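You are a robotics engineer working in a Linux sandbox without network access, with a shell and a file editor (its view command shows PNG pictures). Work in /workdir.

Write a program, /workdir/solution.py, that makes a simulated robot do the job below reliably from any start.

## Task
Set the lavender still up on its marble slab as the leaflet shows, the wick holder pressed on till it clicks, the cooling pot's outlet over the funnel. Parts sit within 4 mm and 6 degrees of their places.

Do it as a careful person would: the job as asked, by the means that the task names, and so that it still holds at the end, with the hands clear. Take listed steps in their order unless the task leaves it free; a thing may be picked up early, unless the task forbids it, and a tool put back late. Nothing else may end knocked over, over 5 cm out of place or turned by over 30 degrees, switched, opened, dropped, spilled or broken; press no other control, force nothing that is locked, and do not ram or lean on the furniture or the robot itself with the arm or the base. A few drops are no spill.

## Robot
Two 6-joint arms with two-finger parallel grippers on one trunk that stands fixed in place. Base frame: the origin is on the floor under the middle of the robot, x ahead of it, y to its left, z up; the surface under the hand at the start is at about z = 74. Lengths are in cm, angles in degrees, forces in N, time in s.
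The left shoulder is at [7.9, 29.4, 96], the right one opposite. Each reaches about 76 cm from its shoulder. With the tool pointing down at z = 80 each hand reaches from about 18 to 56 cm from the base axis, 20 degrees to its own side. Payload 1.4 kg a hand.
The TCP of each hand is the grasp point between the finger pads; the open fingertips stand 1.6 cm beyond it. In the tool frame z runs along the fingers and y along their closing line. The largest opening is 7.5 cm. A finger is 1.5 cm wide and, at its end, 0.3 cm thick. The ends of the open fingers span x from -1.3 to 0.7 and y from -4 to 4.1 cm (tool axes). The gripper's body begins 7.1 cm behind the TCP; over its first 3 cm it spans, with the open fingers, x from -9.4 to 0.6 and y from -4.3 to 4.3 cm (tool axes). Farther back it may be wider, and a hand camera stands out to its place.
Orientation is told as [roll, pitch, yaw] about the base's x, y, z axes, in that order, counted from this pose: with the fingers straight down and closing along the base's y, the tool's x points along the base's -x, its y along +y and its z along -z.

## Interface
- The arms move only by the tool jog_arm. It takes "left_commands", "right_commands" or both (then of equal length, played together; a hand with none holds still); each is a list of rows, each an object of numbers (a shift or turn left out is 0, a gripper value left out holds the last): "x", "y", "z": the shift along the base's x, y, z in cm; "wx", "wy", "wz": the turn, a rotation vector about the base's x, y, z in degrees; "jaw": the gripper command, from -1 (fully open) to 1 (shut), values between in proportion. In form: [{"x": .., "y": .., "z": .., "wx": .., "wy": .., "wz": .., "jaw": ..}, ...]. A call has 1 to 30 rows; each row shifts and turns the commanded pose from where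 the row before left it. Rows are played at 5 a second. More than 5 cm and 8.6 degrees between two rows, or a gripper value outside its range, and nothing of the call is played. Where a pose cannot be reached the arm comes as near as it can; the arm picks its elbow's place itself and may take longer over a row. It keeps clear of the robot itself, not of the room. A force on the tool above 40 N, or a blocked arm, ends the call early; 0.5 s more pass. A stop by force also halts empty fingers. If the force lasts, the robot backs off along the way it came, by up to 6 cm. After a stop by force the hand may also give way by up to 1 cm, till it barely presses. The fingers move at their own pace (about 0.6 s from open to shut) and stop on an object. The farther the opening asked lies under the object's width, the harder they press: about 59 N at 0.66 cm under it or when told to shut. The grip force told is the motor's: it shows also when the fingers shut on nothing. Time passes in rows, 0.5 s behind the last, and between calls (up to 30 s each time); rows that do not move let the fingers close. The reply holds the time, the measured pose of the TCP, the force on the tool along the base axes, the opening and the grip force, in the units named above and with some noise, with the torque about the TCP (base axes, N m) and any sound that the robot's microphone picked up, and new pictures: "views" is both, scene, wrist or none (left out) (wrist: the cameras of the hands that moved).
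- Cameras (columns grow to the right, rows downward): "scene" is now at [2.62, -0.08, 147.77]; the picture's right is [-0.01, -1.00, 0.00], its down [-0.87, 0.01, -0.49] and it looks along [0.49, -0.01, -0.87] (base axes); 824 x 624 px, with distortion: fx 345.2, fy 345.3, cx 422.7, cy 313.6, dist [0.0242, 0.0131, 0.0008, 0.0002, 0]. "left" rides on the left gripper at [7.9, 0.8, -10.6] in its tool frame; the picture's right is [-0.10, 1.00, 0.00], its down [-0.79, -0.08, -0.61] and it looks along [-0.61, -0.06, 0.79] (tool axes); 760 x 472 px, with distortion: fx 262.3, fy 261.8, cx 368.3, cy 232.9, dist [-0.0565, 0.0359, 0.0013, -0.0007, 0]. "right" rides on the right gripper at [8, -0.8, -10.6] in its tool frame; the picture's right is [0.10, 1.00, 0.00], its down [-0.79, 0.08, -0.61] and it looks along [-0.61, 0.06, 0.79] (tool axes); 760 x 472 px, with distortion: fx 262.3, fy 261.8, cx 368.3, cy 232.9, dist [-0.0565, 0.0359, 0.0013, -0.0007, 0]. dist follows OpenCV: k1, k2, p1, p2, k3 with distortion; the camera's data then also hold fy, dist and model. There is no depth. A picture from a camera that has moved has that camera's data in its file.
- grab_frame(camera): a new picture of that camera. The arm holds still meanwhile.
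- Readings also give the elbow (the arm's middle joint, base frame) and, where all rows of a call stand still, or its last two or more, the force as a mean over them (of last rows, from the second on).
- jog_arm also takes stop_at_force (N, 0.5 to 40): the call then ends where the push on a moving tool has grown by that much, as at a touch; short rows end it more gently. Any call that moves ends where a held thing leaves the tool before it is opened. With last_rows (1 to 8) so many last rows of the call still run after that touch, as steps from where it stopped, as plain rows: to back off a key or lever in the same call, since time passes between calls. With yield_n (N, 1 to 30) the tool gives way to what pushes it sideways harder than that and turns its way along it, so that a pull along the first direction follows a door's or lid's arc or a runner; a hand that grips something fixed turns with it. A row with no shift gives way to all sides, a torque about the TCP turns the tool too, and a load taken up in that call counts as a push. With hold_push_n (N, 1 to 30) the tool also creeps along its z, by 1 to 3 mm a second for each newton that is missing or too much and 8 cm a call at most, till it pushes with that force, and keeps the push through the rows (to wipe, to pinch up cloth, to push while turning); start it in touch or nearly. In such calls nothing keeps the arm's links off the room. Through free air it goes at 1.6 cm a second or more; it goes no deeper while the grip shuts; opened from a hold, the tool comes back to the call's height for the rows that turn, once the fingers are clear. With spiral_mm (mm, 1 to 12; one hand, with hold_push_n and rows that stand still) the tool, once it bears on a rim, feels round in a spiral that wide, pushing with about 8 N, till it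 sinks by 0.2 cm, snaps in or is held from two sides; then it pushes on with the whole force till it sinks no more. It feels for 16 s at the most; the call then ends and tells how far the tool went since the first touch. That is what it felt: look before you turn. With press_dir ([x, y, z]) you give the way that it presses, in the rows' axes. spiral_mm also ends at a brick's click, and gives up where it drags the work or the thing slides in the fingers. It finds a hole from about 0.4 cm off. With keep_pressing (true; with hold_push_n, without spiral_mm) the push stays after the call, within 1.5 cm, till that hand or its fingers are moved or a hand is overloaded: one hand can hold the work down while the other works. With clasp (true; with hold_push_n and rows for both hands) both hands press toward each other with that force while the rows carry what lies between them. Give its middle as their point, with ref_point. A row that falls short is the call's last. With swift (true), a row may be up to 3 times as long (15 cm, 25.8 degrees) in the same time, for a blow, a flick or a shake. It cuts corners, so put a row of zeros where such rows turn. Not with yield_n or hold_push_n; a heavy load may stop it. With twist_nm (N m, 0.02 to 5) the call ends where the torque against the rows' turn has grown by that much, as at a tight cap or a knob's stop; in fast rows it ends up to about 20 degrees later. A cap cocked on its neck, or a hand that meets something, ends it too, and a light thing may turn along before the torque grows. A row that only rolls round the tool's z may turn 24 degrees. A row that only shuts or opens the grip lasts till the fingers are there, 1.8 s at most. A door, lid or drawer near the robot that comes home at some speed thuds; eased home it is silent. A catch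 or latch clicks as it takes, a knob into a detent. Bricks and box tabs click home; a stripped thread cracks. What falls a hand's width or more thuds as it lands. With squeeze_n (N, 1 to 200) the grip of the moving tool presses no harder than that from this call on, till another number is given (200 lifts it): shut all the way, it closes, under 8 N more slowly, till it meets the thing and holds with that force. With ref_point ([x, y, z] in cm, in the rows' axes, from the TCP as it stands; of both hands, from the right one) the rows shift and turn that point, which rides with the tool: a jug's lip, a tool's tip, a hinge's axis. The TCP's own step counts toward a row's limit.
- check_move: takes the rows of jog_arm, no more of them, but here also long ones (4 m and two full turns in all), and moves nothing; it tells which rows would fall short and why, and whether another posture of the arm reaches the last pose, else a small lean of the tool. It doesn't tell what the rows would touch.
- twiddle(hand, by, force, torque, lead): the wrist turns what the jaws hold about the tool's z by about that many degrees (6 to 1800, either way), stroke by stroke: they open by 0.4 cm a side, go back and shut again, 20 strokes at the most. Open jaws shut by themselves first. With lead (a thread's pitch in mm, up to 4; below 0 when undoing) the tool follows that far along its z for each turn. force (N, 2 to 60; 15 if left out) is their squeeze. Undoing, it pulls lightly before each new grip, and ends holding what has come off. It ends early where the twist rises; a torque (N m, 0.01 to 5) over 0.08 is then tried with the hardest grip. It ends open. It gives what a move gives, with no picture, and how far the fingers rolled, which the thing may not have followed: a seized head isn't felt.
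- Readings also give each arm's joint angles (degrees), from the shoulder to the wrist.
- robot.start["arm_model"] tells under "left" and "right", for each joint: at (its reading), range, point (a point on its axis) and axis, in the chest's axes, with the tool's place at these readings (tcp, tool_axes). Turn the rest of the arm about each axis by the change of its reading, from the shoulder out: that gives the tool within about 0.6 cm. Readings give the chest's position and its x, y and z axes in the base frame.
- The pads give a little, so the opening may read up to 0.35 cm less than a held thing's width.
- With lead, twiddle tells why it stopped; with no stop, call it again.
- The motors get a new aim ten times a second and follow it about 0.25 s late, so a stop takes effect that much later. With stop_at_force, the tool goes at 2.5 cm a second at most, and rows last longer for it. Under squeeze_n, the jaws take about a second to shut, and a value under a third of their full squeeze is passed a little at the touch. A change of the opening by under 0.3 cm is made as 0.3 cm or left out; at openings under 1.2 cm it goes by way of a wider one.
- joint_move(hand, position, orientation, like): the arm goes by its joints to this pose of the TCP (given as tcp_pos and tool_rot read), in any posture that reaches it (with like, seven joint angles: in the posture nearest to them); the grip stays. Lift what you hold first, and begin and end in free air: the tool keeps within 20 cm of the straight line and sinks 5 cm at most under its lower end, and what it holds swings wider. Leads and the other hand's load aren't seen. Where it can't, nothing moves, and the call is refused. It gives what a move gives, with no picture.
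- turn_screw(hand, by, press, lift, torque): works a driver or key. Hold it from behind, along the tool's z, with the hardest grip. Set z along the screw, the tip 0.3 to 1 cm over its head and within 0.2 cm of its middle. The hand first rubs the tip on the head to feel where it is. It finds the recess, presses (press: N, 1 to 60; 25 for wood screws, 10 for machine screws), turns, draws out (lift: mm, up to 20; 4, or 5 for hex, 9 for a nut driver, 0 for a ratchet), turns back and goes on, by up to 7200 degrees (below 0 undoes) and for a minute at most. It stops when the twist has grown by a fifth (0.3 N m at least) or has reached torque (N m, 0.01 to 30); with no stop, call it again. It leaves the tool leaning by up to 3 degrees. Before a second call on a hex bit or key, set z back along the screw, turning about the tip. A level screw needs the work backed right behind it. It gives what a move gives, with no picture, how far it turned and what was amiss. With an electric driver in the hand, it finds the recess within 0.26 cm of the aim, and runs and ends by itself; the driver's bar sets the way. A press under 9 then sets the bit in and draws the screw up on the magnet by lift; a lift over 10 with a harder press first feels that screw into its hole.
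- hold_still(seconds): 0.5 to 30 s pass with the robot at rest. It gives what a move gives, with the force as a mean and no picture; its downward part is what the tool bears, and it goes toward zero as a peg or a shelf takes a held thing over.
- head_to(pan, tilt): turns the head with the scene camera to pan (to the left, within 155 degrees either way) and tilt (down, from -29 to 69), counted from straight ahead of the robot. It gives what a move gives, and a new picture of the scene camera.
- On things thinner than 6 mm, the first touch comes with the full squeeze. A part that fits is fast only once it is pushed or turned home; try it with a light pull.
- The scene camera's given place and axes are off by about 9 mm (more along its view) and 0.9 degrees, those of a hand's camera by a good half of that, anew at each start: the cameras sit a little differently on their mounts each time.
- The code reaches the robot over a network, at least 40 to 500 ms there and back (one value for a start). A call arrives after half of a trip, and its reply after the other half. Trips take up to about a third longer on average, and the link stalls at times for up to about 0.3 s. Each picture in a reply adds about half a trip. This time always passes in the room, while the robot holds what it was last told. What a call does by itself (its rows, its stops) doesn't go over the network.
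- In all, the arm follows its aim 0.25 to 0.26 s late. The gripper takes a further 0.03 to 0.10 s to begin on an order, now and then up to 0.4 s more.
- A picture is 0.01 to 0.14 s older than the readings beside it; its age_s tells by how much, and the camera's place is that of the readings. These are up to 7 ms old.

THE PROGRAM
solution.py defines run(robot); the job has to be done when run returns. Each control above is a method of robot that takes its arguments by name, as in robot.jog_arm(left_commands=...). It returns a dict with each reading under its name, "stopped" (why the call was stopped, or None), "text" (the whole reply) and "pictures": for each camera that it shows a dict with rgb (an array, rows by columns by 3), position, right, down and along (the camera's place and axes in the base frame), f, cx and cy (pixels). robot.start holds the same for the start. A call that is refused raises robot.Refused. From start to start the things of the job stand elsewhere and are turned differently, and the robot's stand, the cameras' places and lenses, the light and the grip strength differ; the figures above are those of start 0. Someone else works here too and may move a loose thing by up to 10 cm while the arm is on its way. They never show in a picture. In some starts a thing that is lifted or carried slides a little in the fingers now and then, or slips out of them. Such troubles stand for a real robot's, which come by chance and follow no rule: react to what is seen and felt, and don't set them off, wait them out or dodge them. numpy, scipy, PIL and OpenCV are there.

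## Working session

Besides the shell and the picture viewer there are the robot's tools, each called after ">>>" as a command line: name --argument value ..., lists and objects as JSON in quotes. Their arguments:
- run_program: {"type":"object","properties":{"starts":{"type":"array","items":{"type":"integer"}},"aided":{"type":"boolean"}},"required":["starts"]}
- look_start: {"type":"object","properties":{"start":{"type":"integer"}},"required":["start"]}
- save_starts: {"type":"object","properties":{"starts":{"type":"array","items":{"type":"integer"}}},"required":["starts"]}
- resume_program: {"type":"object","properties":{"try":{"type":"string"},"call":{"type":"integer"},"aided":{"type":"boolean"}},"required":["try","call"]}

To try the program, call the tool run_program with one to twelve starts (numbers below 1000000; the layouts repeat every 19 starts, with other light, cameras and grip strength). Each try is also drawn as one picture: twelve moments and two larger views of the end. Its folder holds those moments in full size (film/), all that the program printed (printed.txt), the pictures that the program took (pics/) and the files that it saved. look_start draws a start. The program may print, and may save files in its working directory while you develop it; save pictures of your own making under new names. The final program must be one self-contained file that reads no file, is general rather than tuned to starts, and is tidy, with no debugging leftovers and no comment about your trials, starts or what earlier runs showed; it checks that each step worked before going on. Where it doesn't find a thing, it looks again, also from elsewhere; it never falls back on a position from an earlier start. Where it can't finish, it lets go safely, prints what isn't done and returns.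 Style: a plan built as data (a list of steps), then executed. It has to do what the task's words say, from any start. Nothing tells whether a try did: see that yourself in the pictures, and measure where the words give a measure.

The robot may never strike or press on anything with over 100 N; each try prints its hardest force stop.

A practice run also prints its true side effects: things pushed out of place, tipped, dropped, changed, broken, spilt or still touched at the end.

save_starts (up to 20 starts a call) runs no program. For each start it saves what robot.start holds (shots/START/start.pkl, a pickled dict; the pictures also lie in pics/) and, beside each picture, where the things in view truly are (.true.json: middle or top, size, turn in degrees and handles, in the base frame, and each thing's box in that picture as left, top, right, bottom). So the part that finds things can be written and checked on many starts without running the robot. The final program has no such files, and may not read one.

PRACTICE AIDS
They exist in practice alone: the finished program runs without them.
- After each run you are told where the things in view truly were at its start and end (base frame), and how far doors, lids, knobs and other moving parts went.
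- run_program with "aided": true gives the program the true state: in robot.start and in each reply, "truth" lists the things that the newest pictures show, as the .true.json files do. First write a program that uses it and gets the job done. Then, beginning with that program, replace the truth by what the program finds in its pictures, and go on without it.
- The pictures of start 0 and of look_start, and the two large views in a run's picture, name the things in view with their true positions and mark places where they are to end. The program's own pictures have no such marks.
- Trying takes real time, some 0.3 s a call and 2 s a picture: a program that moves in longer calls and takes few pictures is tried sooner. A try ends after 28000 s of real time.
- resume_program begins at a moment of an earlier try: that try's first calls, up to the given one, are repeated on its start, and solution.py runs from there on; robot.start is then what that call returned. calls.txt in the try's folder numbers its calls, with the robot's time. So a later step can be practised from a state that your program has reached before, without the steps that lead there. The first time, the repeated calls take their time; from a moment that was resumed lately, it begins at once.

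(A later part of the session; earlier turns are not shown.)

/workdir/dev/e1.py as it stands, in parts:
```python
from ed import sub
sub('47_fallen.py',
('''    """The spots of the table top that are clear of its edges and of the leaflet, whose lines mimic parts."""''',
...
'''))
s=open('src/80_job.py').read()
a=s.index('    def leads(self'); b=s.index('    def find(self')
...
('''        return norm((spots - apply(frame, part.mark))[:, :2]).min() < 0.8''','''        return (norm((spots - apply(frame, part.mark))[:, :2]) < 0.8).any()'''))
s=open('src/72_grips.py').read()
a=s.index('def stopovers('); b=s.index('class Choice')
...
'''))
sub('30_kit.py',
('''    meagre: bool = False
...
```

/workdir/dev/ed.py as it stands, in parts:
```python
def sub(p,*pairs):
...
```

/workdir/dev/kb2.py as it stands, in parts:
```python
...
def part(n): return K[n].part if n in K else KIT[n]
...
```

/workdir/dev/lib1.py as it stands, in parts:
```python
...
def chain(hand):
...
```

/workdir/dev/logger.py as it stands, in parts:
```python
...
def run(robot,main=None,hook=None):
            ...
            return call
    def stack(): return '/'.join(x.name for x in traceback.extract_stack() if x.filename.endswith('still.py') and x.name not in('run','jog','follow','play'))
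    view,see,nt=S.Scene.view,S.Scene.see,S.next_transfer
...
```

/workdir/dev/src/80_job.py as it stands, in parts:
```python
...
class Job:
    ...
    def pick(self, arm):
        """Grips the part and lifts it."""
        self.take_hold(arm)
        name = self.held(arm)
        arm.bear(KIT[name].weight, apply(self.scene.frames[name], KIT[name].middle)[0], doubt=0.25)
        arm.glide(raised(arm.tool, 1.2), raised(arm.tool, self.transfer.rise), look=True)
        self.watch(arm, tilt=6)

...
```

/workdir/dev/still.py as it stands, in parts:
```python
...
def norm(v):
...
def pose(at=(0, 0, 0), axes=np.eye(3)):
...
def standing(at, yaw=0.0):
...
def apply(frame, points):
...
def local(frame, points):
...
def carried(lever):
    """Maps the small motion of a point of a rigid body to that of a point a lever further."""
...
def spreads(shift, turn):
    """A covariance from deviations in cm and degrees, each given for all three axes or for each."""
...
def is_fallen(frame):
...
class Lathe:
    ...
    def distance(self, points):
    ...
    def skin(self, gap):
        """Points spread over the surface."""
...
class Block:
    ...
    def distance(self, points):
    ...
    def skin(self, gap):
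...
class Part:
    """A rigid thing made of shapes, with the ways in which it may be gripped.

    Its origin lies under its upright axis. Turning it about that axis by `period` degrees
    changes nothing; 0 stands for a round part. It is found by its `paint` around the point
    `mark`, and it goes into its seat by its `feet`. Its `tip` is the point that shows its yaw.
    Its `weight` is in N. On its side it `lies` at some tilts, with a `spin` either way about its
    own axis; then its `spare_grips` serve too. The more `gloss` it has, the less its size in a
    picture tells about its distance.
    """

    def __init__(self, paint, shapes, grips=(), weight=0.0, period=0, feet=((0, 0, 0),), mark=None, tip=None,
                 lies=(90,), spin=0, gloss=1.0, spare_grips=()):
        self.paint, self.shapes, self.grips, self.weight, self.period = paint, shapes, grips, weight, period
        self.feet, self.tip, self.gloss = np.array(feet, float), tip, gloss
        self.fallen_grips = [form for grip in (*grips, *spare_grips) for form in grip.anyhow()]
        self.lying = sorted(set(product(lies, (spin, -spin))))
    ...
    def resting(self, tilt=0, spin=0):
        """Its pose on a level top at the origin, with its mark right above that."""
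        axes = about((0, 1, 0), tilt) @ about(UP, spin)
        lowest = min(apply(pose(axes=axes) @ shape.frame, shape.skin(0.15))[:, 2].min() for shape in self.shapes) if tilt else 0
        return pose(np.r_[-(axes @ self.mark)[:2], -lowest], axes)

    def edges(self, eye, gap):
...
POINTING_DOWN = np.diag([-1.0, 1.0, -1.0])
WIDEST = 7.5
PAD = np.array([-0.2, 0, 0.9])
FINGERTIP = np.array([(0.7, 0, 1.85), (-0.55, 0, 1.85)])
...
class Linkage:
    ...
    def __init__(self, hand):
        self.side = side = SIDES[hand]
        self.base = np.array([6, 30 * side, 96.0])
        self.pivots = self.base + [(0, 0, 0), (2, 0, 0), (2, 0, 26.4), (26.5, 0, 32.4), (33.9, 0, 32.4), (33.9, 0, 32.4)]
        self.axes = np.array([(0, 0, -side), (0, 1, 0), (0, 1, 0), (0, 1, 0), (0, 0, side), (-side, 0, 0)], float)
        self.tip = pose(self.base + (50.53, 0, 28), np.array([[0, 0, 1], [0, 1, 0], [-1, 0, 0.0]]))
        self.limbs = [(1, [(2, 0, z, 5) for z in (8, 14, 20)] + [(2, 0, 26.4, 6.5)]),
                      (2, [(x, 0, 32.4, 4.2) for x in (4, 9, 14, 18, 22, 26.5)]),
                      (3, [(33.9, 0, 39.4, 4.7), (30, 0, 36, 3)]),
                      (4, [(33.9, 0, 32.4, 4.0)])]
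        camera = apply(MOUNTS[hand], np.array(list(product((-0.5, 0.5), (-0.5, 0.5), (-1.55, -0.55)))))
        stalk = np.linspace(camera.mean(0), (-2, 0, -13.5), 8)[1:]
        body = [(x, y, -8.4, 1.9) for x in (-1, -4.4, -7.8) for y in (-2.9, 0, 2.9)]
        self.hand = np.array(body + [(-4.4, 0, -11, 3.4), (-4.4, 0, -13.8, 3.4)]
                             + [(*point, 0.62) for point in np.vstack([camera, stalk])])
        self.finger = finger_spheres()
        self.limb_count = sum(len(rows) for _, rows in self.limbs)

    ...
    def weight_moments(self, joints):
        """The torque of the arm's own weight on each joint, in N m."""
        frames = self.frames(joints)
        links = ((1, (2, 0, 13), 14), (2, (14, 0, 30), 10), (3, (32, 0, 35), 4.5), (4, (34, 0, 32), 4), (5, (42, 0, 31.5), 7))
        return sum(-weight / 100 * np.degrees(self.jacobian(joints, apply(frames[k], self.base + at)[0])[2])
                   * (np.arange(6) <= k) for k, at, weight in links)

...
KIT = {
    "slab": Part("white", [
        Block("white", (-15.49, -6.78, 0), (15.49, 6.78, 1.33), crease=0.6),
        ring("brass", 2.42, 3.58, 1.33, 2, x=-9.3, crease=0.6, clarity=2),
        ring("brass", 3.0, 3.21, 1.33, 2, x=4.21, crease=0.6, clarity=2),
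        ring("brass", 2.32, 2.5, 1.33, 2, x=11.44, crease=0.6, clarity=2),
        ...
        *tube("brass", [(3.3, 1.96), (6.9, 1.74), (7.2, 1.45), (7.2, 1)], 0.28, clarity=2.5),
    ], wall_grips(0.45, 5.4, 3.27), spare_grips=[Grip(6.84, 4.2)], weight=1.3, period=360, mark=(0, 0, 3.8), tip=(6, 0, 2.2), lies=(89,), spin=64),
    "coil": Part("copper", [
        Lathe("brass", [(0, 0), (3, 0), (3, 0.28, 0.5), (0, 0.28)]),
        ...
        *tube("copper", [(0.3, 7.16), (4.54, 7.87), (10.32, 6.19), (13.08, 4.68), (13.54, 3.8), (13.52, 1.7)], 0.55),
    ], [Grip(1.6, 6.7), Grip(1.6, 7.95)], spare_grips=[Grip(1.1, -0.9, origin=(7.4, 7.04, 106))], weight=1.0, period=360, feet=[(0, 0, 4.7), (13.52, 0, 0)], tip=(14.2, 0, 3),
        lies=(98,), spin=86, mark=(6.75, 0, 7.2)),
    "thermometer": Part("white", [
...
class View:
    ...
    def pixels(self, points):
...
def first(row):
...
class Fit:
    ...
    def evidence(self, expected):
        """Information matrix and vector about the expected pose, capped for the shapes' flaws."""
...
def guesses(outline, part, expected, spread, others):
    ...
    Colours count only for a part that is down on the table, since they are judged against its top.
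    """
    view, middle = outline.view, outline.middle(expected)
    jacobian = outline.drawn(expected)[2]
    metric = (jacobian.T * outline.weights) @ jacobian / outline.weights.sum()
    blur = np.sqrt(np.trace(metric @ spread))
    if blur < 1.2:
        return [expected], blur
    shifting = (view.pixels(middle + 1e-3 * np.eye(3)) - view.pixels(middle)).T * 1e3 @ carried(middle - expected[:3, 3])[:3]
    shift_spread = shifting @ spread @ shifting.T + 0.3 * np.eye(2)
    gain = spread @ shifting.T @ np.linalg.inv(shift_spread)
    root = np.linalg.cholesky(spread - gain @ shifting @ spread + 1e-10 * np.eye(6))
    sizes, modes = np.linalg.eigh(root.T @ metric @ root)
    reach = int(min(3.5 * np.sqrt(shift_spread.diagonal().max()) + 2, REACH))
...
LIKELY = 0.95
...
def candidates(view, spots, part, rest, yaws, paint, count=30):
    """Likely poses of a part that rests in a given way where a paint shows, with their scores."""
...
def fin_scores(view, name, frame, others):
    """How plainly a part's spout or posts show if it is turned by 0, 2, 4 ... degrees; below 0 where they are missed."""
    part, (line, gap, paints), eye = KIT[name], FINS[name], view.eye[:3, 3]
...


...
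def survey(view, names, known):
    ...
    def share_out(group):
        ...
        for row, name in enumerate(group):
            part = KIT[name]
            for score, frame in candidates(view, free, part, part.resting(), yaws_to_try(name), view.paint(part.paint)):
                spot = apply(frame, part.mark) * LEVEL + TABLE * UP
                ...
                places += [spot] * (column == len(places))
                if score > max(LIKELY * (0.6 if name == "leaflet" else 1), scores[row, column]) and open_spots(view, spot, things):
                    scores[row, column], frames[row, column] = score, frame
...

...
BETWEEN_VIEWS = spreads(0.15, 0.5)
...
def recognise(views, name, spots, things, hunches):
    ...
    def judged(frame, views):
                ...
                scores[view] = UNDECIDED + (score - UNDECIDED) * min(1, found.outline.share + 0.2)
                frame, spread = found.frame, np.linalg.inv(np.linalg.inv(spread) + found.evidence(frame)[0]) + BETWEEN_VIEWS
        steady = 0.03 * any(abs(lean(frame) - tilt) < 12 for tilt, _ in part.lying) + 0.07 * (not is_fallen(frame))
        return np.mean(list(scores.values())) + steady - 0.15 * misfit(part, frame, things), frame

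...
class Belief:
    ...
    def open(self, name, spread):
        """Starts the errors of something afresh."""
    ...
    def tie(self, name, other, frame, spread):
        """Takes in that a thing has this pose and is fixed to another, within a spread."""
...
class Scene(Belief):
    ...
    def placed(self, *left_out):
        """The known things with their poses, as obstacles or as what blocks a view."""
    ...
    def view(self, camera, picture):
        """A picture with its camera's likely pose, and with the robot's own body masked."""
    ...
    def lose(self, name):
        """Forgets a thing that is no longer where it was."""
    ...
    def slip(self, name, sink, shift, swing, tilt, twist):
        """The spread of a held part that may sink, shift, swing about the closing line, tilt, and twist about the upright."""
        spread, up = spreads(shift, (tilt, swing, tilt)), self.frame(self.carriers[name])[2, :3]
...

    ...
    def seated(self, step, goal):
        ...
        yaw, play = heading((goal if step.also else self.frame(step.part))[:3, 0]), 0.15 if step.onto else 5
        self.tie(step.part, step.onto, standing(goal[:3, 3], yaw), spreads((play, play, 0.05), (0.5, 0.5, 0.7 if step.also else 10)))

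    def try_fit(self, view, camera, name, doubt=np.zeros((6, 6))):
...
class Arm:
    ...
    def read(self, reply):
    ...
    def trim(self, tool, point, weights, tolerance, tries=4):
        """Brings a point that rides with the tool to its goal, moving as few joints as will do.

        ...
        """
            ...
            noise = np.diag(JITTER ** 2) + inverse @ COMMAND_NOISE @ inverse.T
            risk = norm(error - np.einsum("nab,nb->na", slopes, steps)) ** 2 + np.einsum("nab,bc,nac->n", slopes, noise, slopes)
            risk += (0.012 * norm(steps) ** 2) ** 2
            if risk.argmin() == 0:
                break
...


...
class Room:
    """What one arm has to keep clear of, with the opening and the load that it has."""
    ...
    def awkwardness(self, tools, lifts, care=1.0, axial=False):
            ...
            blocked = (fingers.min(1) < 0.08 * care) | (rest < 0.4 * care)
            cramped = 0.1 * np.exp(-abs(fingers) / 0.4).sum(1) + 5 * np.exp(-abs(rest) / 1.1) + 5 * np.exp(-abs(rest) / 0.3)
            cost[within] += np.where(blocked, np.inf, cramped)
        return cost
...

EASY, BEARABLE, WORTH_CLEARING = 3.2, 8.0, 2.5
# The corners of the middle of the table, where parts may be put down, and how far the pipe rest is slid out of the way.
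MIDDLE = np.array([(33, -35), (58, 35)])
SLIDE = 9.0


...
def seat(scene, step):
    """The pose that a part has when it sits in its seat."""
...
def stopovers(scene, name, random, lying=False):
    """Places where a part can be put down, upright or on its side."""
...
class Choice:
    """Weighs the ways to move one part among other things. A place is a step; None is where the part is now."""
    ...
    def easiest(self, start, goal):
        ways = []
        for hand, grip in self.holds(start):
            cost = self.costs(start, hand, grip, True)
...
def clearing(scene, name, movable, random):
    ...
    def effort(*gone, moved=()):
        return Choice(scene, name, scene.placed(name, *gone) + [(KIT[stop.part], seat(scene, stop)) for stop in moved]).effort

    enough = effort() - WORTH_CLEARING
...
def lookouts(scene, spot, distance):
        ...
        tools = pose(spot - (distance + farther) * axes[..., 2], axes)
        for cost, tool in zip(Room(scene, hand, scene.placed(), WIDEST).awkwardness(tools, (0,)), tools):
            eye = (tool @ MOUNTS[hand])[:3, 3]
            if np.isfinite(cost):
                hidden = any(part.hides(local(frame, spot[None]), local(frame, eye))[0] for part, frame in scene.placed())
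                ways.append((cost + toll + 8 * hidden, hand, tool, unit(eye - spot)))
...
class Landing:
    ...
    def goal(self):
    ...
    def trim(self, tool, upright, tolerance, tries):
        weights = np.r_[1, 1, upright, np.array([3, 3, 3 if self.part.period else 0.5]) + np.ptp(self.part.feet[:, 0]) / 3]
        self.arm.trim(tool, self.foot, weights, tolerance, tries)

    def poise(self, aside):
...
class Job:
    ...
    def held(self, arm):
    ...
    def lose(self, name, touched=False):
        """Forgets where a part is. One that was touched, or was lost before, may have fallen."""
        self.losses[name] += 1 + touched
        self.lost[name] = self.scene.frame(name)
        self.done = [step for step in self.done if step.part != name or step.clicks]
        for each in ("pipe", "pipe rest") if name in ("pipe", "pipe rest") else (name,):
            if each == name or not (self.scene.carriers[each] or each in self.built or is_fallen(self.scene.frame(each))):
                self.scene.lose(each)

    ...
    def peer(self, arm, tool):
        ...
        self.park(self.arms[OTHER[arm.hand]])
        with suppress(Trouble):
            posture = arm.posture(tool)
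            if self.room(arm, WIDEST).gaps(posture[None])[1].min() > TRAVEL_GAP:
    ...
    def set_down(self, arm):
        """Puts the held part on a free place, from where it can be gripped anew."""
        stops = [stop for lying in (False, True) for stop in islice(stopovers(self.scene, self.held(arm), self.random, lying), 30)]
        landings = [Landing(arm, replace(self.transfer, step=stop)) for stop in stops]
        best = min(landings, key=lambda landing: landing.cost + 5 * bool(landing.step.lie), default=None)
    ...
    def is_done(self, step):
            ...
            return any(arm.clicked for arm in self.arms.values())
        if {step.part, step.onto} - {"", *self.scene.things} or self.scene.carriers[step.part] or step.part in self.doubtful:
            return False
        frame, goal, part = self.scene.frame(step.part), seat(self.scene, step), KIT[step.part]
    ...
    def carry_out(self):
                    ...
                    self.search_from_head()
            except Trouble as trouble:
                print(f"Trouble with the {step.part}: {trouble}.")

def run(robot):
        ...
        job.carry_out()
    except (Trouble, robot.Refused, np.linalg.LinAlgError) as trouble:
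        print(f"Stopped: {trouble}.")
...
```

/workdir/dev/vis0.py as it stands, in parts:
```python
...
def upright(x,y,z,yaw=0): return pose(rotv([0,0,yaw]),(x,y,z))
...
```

```bash
cd /workdir/dev; export OMP_NUM_THREADS=1 OPENBLAS_NUM_THREADS=1; cat > e2.py <<'EOF'
from ed import sub
sub('10_geometry.py',
('''        lowest = min(apply(pose(axes=axes) @ shape.frame, shape.skin(0.15))[:, 2].min() for shape in self.shapes) if tilt else 0
        return pose(np.r_[-(axes @ self.mark)[:2], -lowest], axes)
''','''        heights = (apply(pose(axes=axes) @ shape.frame, shape.skin(0.15))[:, 2].min() for shape in self.shapes)
        return pose(np.r_[-(axes @ self.mark)[:2], -min(heights) if tilt else 0], axes)
'''),
('''own axis; then its `spare_grips` serve too. The more `gloss` it has, the less its size in a
    picture tells about its distance.''','''own axis; then its `spare_grips` join the others as its `fallen_grips`. The more `gloss` it has,
    the less its size in a picture tells about its distance.'''))
sub('20_arm.py',
('''        self.pivots = self.base + [(0, 0, 0), (2, 0, 0), (2, 0, 26.4), (26.5, 0, 32.4), (33.9, 0, 32.4), (33.9, 0, 32.4)]
''','''        self.pivots = self.base + [(0, 0, 0), (2, 0, 0), (2, 0, 26.4), (26.5, 0, 32.4), *[(33.9, 0, 32.4)] * 2]
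'''),
('''        links = ((1, (2, 0, 13), 14), (2, (14, 0, 30), 10), (3, (32, 0, 35), 4.5), (4, (34, 0, 32), 4), (5, (42, 0, 31.5), 7))
''',''),
('''for k, at, weight in links)''','''for k, at, weight in LINK_WEIGHTS)'''),
('''WIDEST = 7.5
''','''# Each link that weighs on the joints: its number, its middle in the straight-ahead posture, and its newtons.
LINK_WEIGHTS = ((1, (2, 0, 13), 14), (2, (14, 0, 30), 10), (3, (32, 0, 35), 4.5), (4, (34, 0, 32), 4),
                (5, (42, 0, 31.5), 7))
WIDEST = 7.5
'''))
sub('30_kit.py',
('''weight=1.3, period=360, mark=(0, 0, 3.8), tip''','''weight=1.3, period=360, mark=(0, 0, 3.8),
        tip'''),
('''origin=(7.4, 7.04, 106))], weight=1.0, period=360, feet=[(0, 0, 4.7), (13.52, 0, 0)], tip=(14.2, 0, 3),
        lies=(98,)''','''origin=(7.4, 7.04, 106))], weight=1.0,
        period=360, feet=[(0, 0, 4.7), (13.52, 0, 0)], tip=(14.2, 0, 3), lies=(98,)'''))
sub('42_fit.py',
('''    shifting = (view.pixels(middle + 1e-3 * np.eye(3)) - view.pixels(middle)).T * 1e3 @ carried(middle - expected[:3, 3])[:3]
''','''    slopes = (view.pixels(middle + 1e-3 * np.eye(3)) - view.pixels(middle)).T * 1e3
    shifting = slopes @ carried(middle - expected[:3, 3])[:3]
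'''))
sub('45_find.py',
('''    """How plainly a part's spout or posts show if it is turned by 0, 2, 4 ... degrees; below 0 where they are missed."""''',
'''    """How plainly a part's spout or posts show if it is turned by 0, 2, 4 ... degrees; below 0 where they don't."""'''),
('''            part = KIT[name]
            for score, frame in candidates(view, free''','''            part, least = KIT[name], LIKELY * (0.6 if name == "leaflet" else 1)
            for score, frame in candidates(view, free'''),
('''max(LIKELY * (0.6 if name == "leaflet" else 1), scores''','''max(least, scores'''))
sub('47_fallen.py',
('''                frame, spread = found.frame, np.linalg.inv(np.linalg.inv(spread) + found.evidence(frame)[0]) + BETWEEN_VIEWS
''','''                spread = np.linalg.inv(np.linalg.inv(spread) + found.evidence(frame)[0]) + BETWEEN_VIEWS
                frame = found.frame
'''))
sub('55_scene.py',
('''"""The spread of a held part that may sink, shift, swing about the closing line, tilt, and twist about the upright."""''',
 '''"""The spread of a held part that may sink, shift, swing about the closing line, tilt, and twist upright."""'''),
('''        self.tie(step.part, step.onto, standing(goal[:3, 3], yaw), spreads((play, play, 0.05), (0.5, 0.5, 0.7 if step.also else 10)))
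''','''        spread = spreads((play, play, 0.05), (0.5, 0.5, 0.7 if step.also else 10))
        self.tie(step.part, step.onto, standing(goal[:3, 3], yaw), spread)
'''))
sub('60_control.py',
('''            risk = norm(error - np.einsum("nab,nb->na", slopes, steps)) ** 2 + np.einsum("nab,bc,nac->n", slopes, noise, slopes)
            risk += (0.012 * norm(steps) ** 2) ** 2
''','''            risk = norm(error - np.einsum("nab,nb->na", slopes, steps)) ** 2 + (0.012 * norm(steps) ** 2) ** 2
            risk += np.einsum("nab,bc,nac->n", slopes, noise, slopes)
'''))
sub('70_plan.py',
('''            cramped = 0.1 * np.exp(-abs(fingers) / 0.4).sum(1) + 5 * np.exp(-abs(rest) / 1.1) + 5 * np.exp(-abs(rest) / 0.3)
''','''            cramped = 0.1 * np.exp(-abs(fingers) / 0.4).sum(1) + 5 * sum(np.exp(-abs(rest) / cm) for cm in (1.1, 0.3))
'''))
sub('72_grips.py',
('''EASY, BEARABLE, WORTH_CLEARING = 3.2, 8.0, 2.5
# The corners of the middle of the table, where parts may be put down, and how far the pipe rest is slid out of the way.
MIDDLE = np.array([(33, -35), (58, 35)])
SLIDE = 9.0
''','''# ---------------------------------------------------------------------------- grips and seats

# Costs of a transfer, and the saving for which a neighbour is moved first.
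EASY, BEARABLE, WORTH_CLEARING = 3.2, 8.0, 2.5
# The corners of the middle of the table, where parts may be put down.
MIDDLE = np.array([(33, -35), (58, 35)])
# How far the empty pipe rest is slid when it is in the way.
SLIDE = 9.0
'''),
('''        return Choice(scene, name, scene.placed(name, *gone) + [(KIT[stop.part], seat(scene, stop)) for stop in moved]).effort
''','''        others = scene.placed(name, *gone) + [(KIT[stop.part], seat(scene, stop)) for stop in moved]
        return Choice(scene, name, others).effort
'''),
('''    ways = []
    for hand, (farther, toll)''','''    ways, things = [], scene.placed()
    for hand, (farther, toll)'''),
('''zip(Room(scene, hand, scene.placed(), WIDEST).awk''','''zip(Room(scene, hand, things, WIDEST).awk'''),
('''local(frame, eye))[0] for part, frame in scene.placed())''','''local(frame, eye))[0] for part, frame in things)'''),
('''        weights = np.r_[1, 1, upright, np.array([3, 3, 3 if self.part.period else 0.5]) + np.ptp(self.part.feet[:, 0]) / 3]
        self.arm.trim(tool, self.foot, weights, tolerance, tries)
''','''        levers = np.array([3, 3, 3 if self.part.period else 0.5]) + np.ptp(self.part.feet[:, 0]) / 3
        self.arm.trim(tool, self.foot, np.r_[1, 1, upright, levers], tolerance, tries)
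'''))
sub('80_job.py',
('''        self.losses[name] += 1 + touched
        self.lost[name] = self.scene.frame(name)
''','''        scene = self.scene
        self.losses[name] += 1 + touched
        self.lost[name] = scene.frame(name)
'''),
('''not (self.scene.carriers[each] or each in self.built or is_fallen(self.scene.frame(each))):
                self.scene.lose(each)''','''not (scene.carriers[each] or each in self.built or is_fallen(scene.frame(each))):
                scene.lose(each)'''),
('''        stops = [stop for lying in (False, True) for stop in islice(stopovers(self.scene, self.held(arm), self.random, lying), 30)]
''','''        stops = chain(*(islice(stopovers(self.scene, self.held(arm), self.random, lying), 30) for lying in (False, True)))
'''),
('''        if {step.part, step.onto} - {"", *self.scene.things} or self.scene.carriers[step.part] or step.part in self.doubtful:
''','''        known = {step.part, step.onto} <= {"", *self.scene.things}
        if not known or self.scene.carriers[step.part] or step.part in self.doubtful:
'''),
('''            except Trouble as trouble:
                print(f"Trouble''','''            except (Trouble, ValueError) as trouble:
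                print(f"Trouble'''),
('''    except (Trouble, robot.Refused, np.linalg.LinAlgError) as trouble:''','''    except (Trouble, ValueError, robot.Refused) as trouble:'''),
('''            with suppress(Trouble):
                if self.transfer:''','''            with suppress(Trouble, ValueError, self.robot.Refused):
                if self.transfer:'''))
EOF
python e2.py; cat > build.sh <<'EOF'
#!/bin/bash
cd /workdir/dev; cat src/*.py | python -c "
import re,sys
s=sys.stdin.read()
s=re.sub(r'\n+# -{10,} (.*)\n',lambda m:'\n\n\n# '+'-'*(92-len(m[1]))+' '+m[1]+'\n',s)
s=re.sub(r'\n{4,}','\n\n\n',s).rstrip()+'\n'
open('still.py','w').write(s)"
EOF
./build.sh; grep -n '.\{121,\}' still.py; grep -n '^# ---' still.py; cp -r src src_v10; timeout 550 python fake.py 2 21; DROP="wick holder,coil" timeout 300 python fake.py 3 4
```

```text
2379:        stops = chain(*(islice(stopovers(self.scene, self.held(arm), self.random, lying), 30) for lying in (False, True)))
35:# ------------------------------------------------------------------------------- rigid motions
125:# -------------------------------------------------------------------------------------- shapes
307:# ----------------------------------------------------------------------------------- arm model
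431:# ------------------------------------------------------------------------------------- the kit
628:# ------------------------------------------------------------------------------------ pictures
973:# ------------------------------------------------------------------ finding parts on the table
1106:# -------------------------------------------------------------- finding parts that have fallen
1222:# -------------------------------------------------------------------------------------- belief
1488:# --------------------------------------------------------------------------------- arm control
1665:# ------------------------------------------------------------------------------------ planning
1770:# ----------------------------------------------------------------------------- grips and seats
2021:# ------------------------------------------------------------------------------------- the job
2 bul35 bul15 wil15 trl15 bol25 col25 sil35 dol42 flr25 fur52(9) <- 1s> per35 po*r15 por35 cor47 pil65(4) thl42 [The still is set up.] | sim 554 calls 295 pics 124 cpu 121 low (np.float64(0.1), 0, 'wick holder') ['burner:[-0.3   0.29 -0.22]', 'wick holder:[-0.22  0.01 -0.02]', 'trivet:[-0.35  0.19 -0.27]', 'boiler:[-0.21 -0.14 -0.05]', 'dome:[0.21 0.09 0.16]', 'flask:[ 0.14 -0.32 -0.11]', 'funnel:[-0.28 -0.1  -0.33]', 'pot:None']
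21 bul35 wil15 trl15 bol25 col25 sil25 dol42 flr25 fur52(8) <- 1s> per35 po*r15 por35 cor42 pil65(4) thl35 [The still is set up.] | sim 507 calls 270 pics 117 cpu 120 low (np.float64(0.16), 0, 'wick holder') ['burner:[-0.19  0.09 -0.2 ]', 'boiler:[-0.27 -0.28 -0.29]', 'pedestal:[-0.32 -0.26 -0.33]', 'pot:None']
3 bul35 wil15 [Trouble with the wick holder: left the tool.] wil45(6) [Trouble with the wick holder: the fingers did not close on the wick holder as they should.] wi_l90 wil45(5) [Trouble with the wick holder: the fingers did not close on the wick holder as they should.] wil45(6) [Trouble with the wick holder: the fingers did not close on the wick holder as they should.] wil55(7) trl15 bol25 col25 sil35 dol35 flr47 fur47 per35 por42 cor47 [Trouble with the coil: left the tool.] cor47 pir50 thr42 [The still is set up.] | sim 940 calls 453 pics 184 cpu 222 low (np.float64(-0.87), 2, 'wick holder') ['wick holder:None', 'boiler:[-0.13  0.22 -0.32]', 'flask:[-0.17 -0.11 -0.37]', 'pedestal:[-0.04 -0.45 -0.32]', 'coil:[-0.12  0.29 -0.1 ]']
```

```bash
cd /workdir/dev; python - <<'EOF'
from ed import sub
sub('80_job.py',('''        stops = chain(*(islice(stopovers(self.scene, self.held(arm), self.random, lying), 30) for lying in (False, True)))
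''','''        name = self.held(arm)
        stops = chain(*(islice(stopovers(self.scene, name, self.random, lying), 30) for lying in (False, True)))
'''))
EOF
./build.sh; python -c "import still"; printf "import sys; sys.path.insert(0,'/workdir/dev')\nfrom logger import run\n" > ../solution.py; df -h /workdir | tail -1; du -sh ../runs
```

```text
/dev/vda        252G  3.1G   79G   4% /
1.5G	../runs
```

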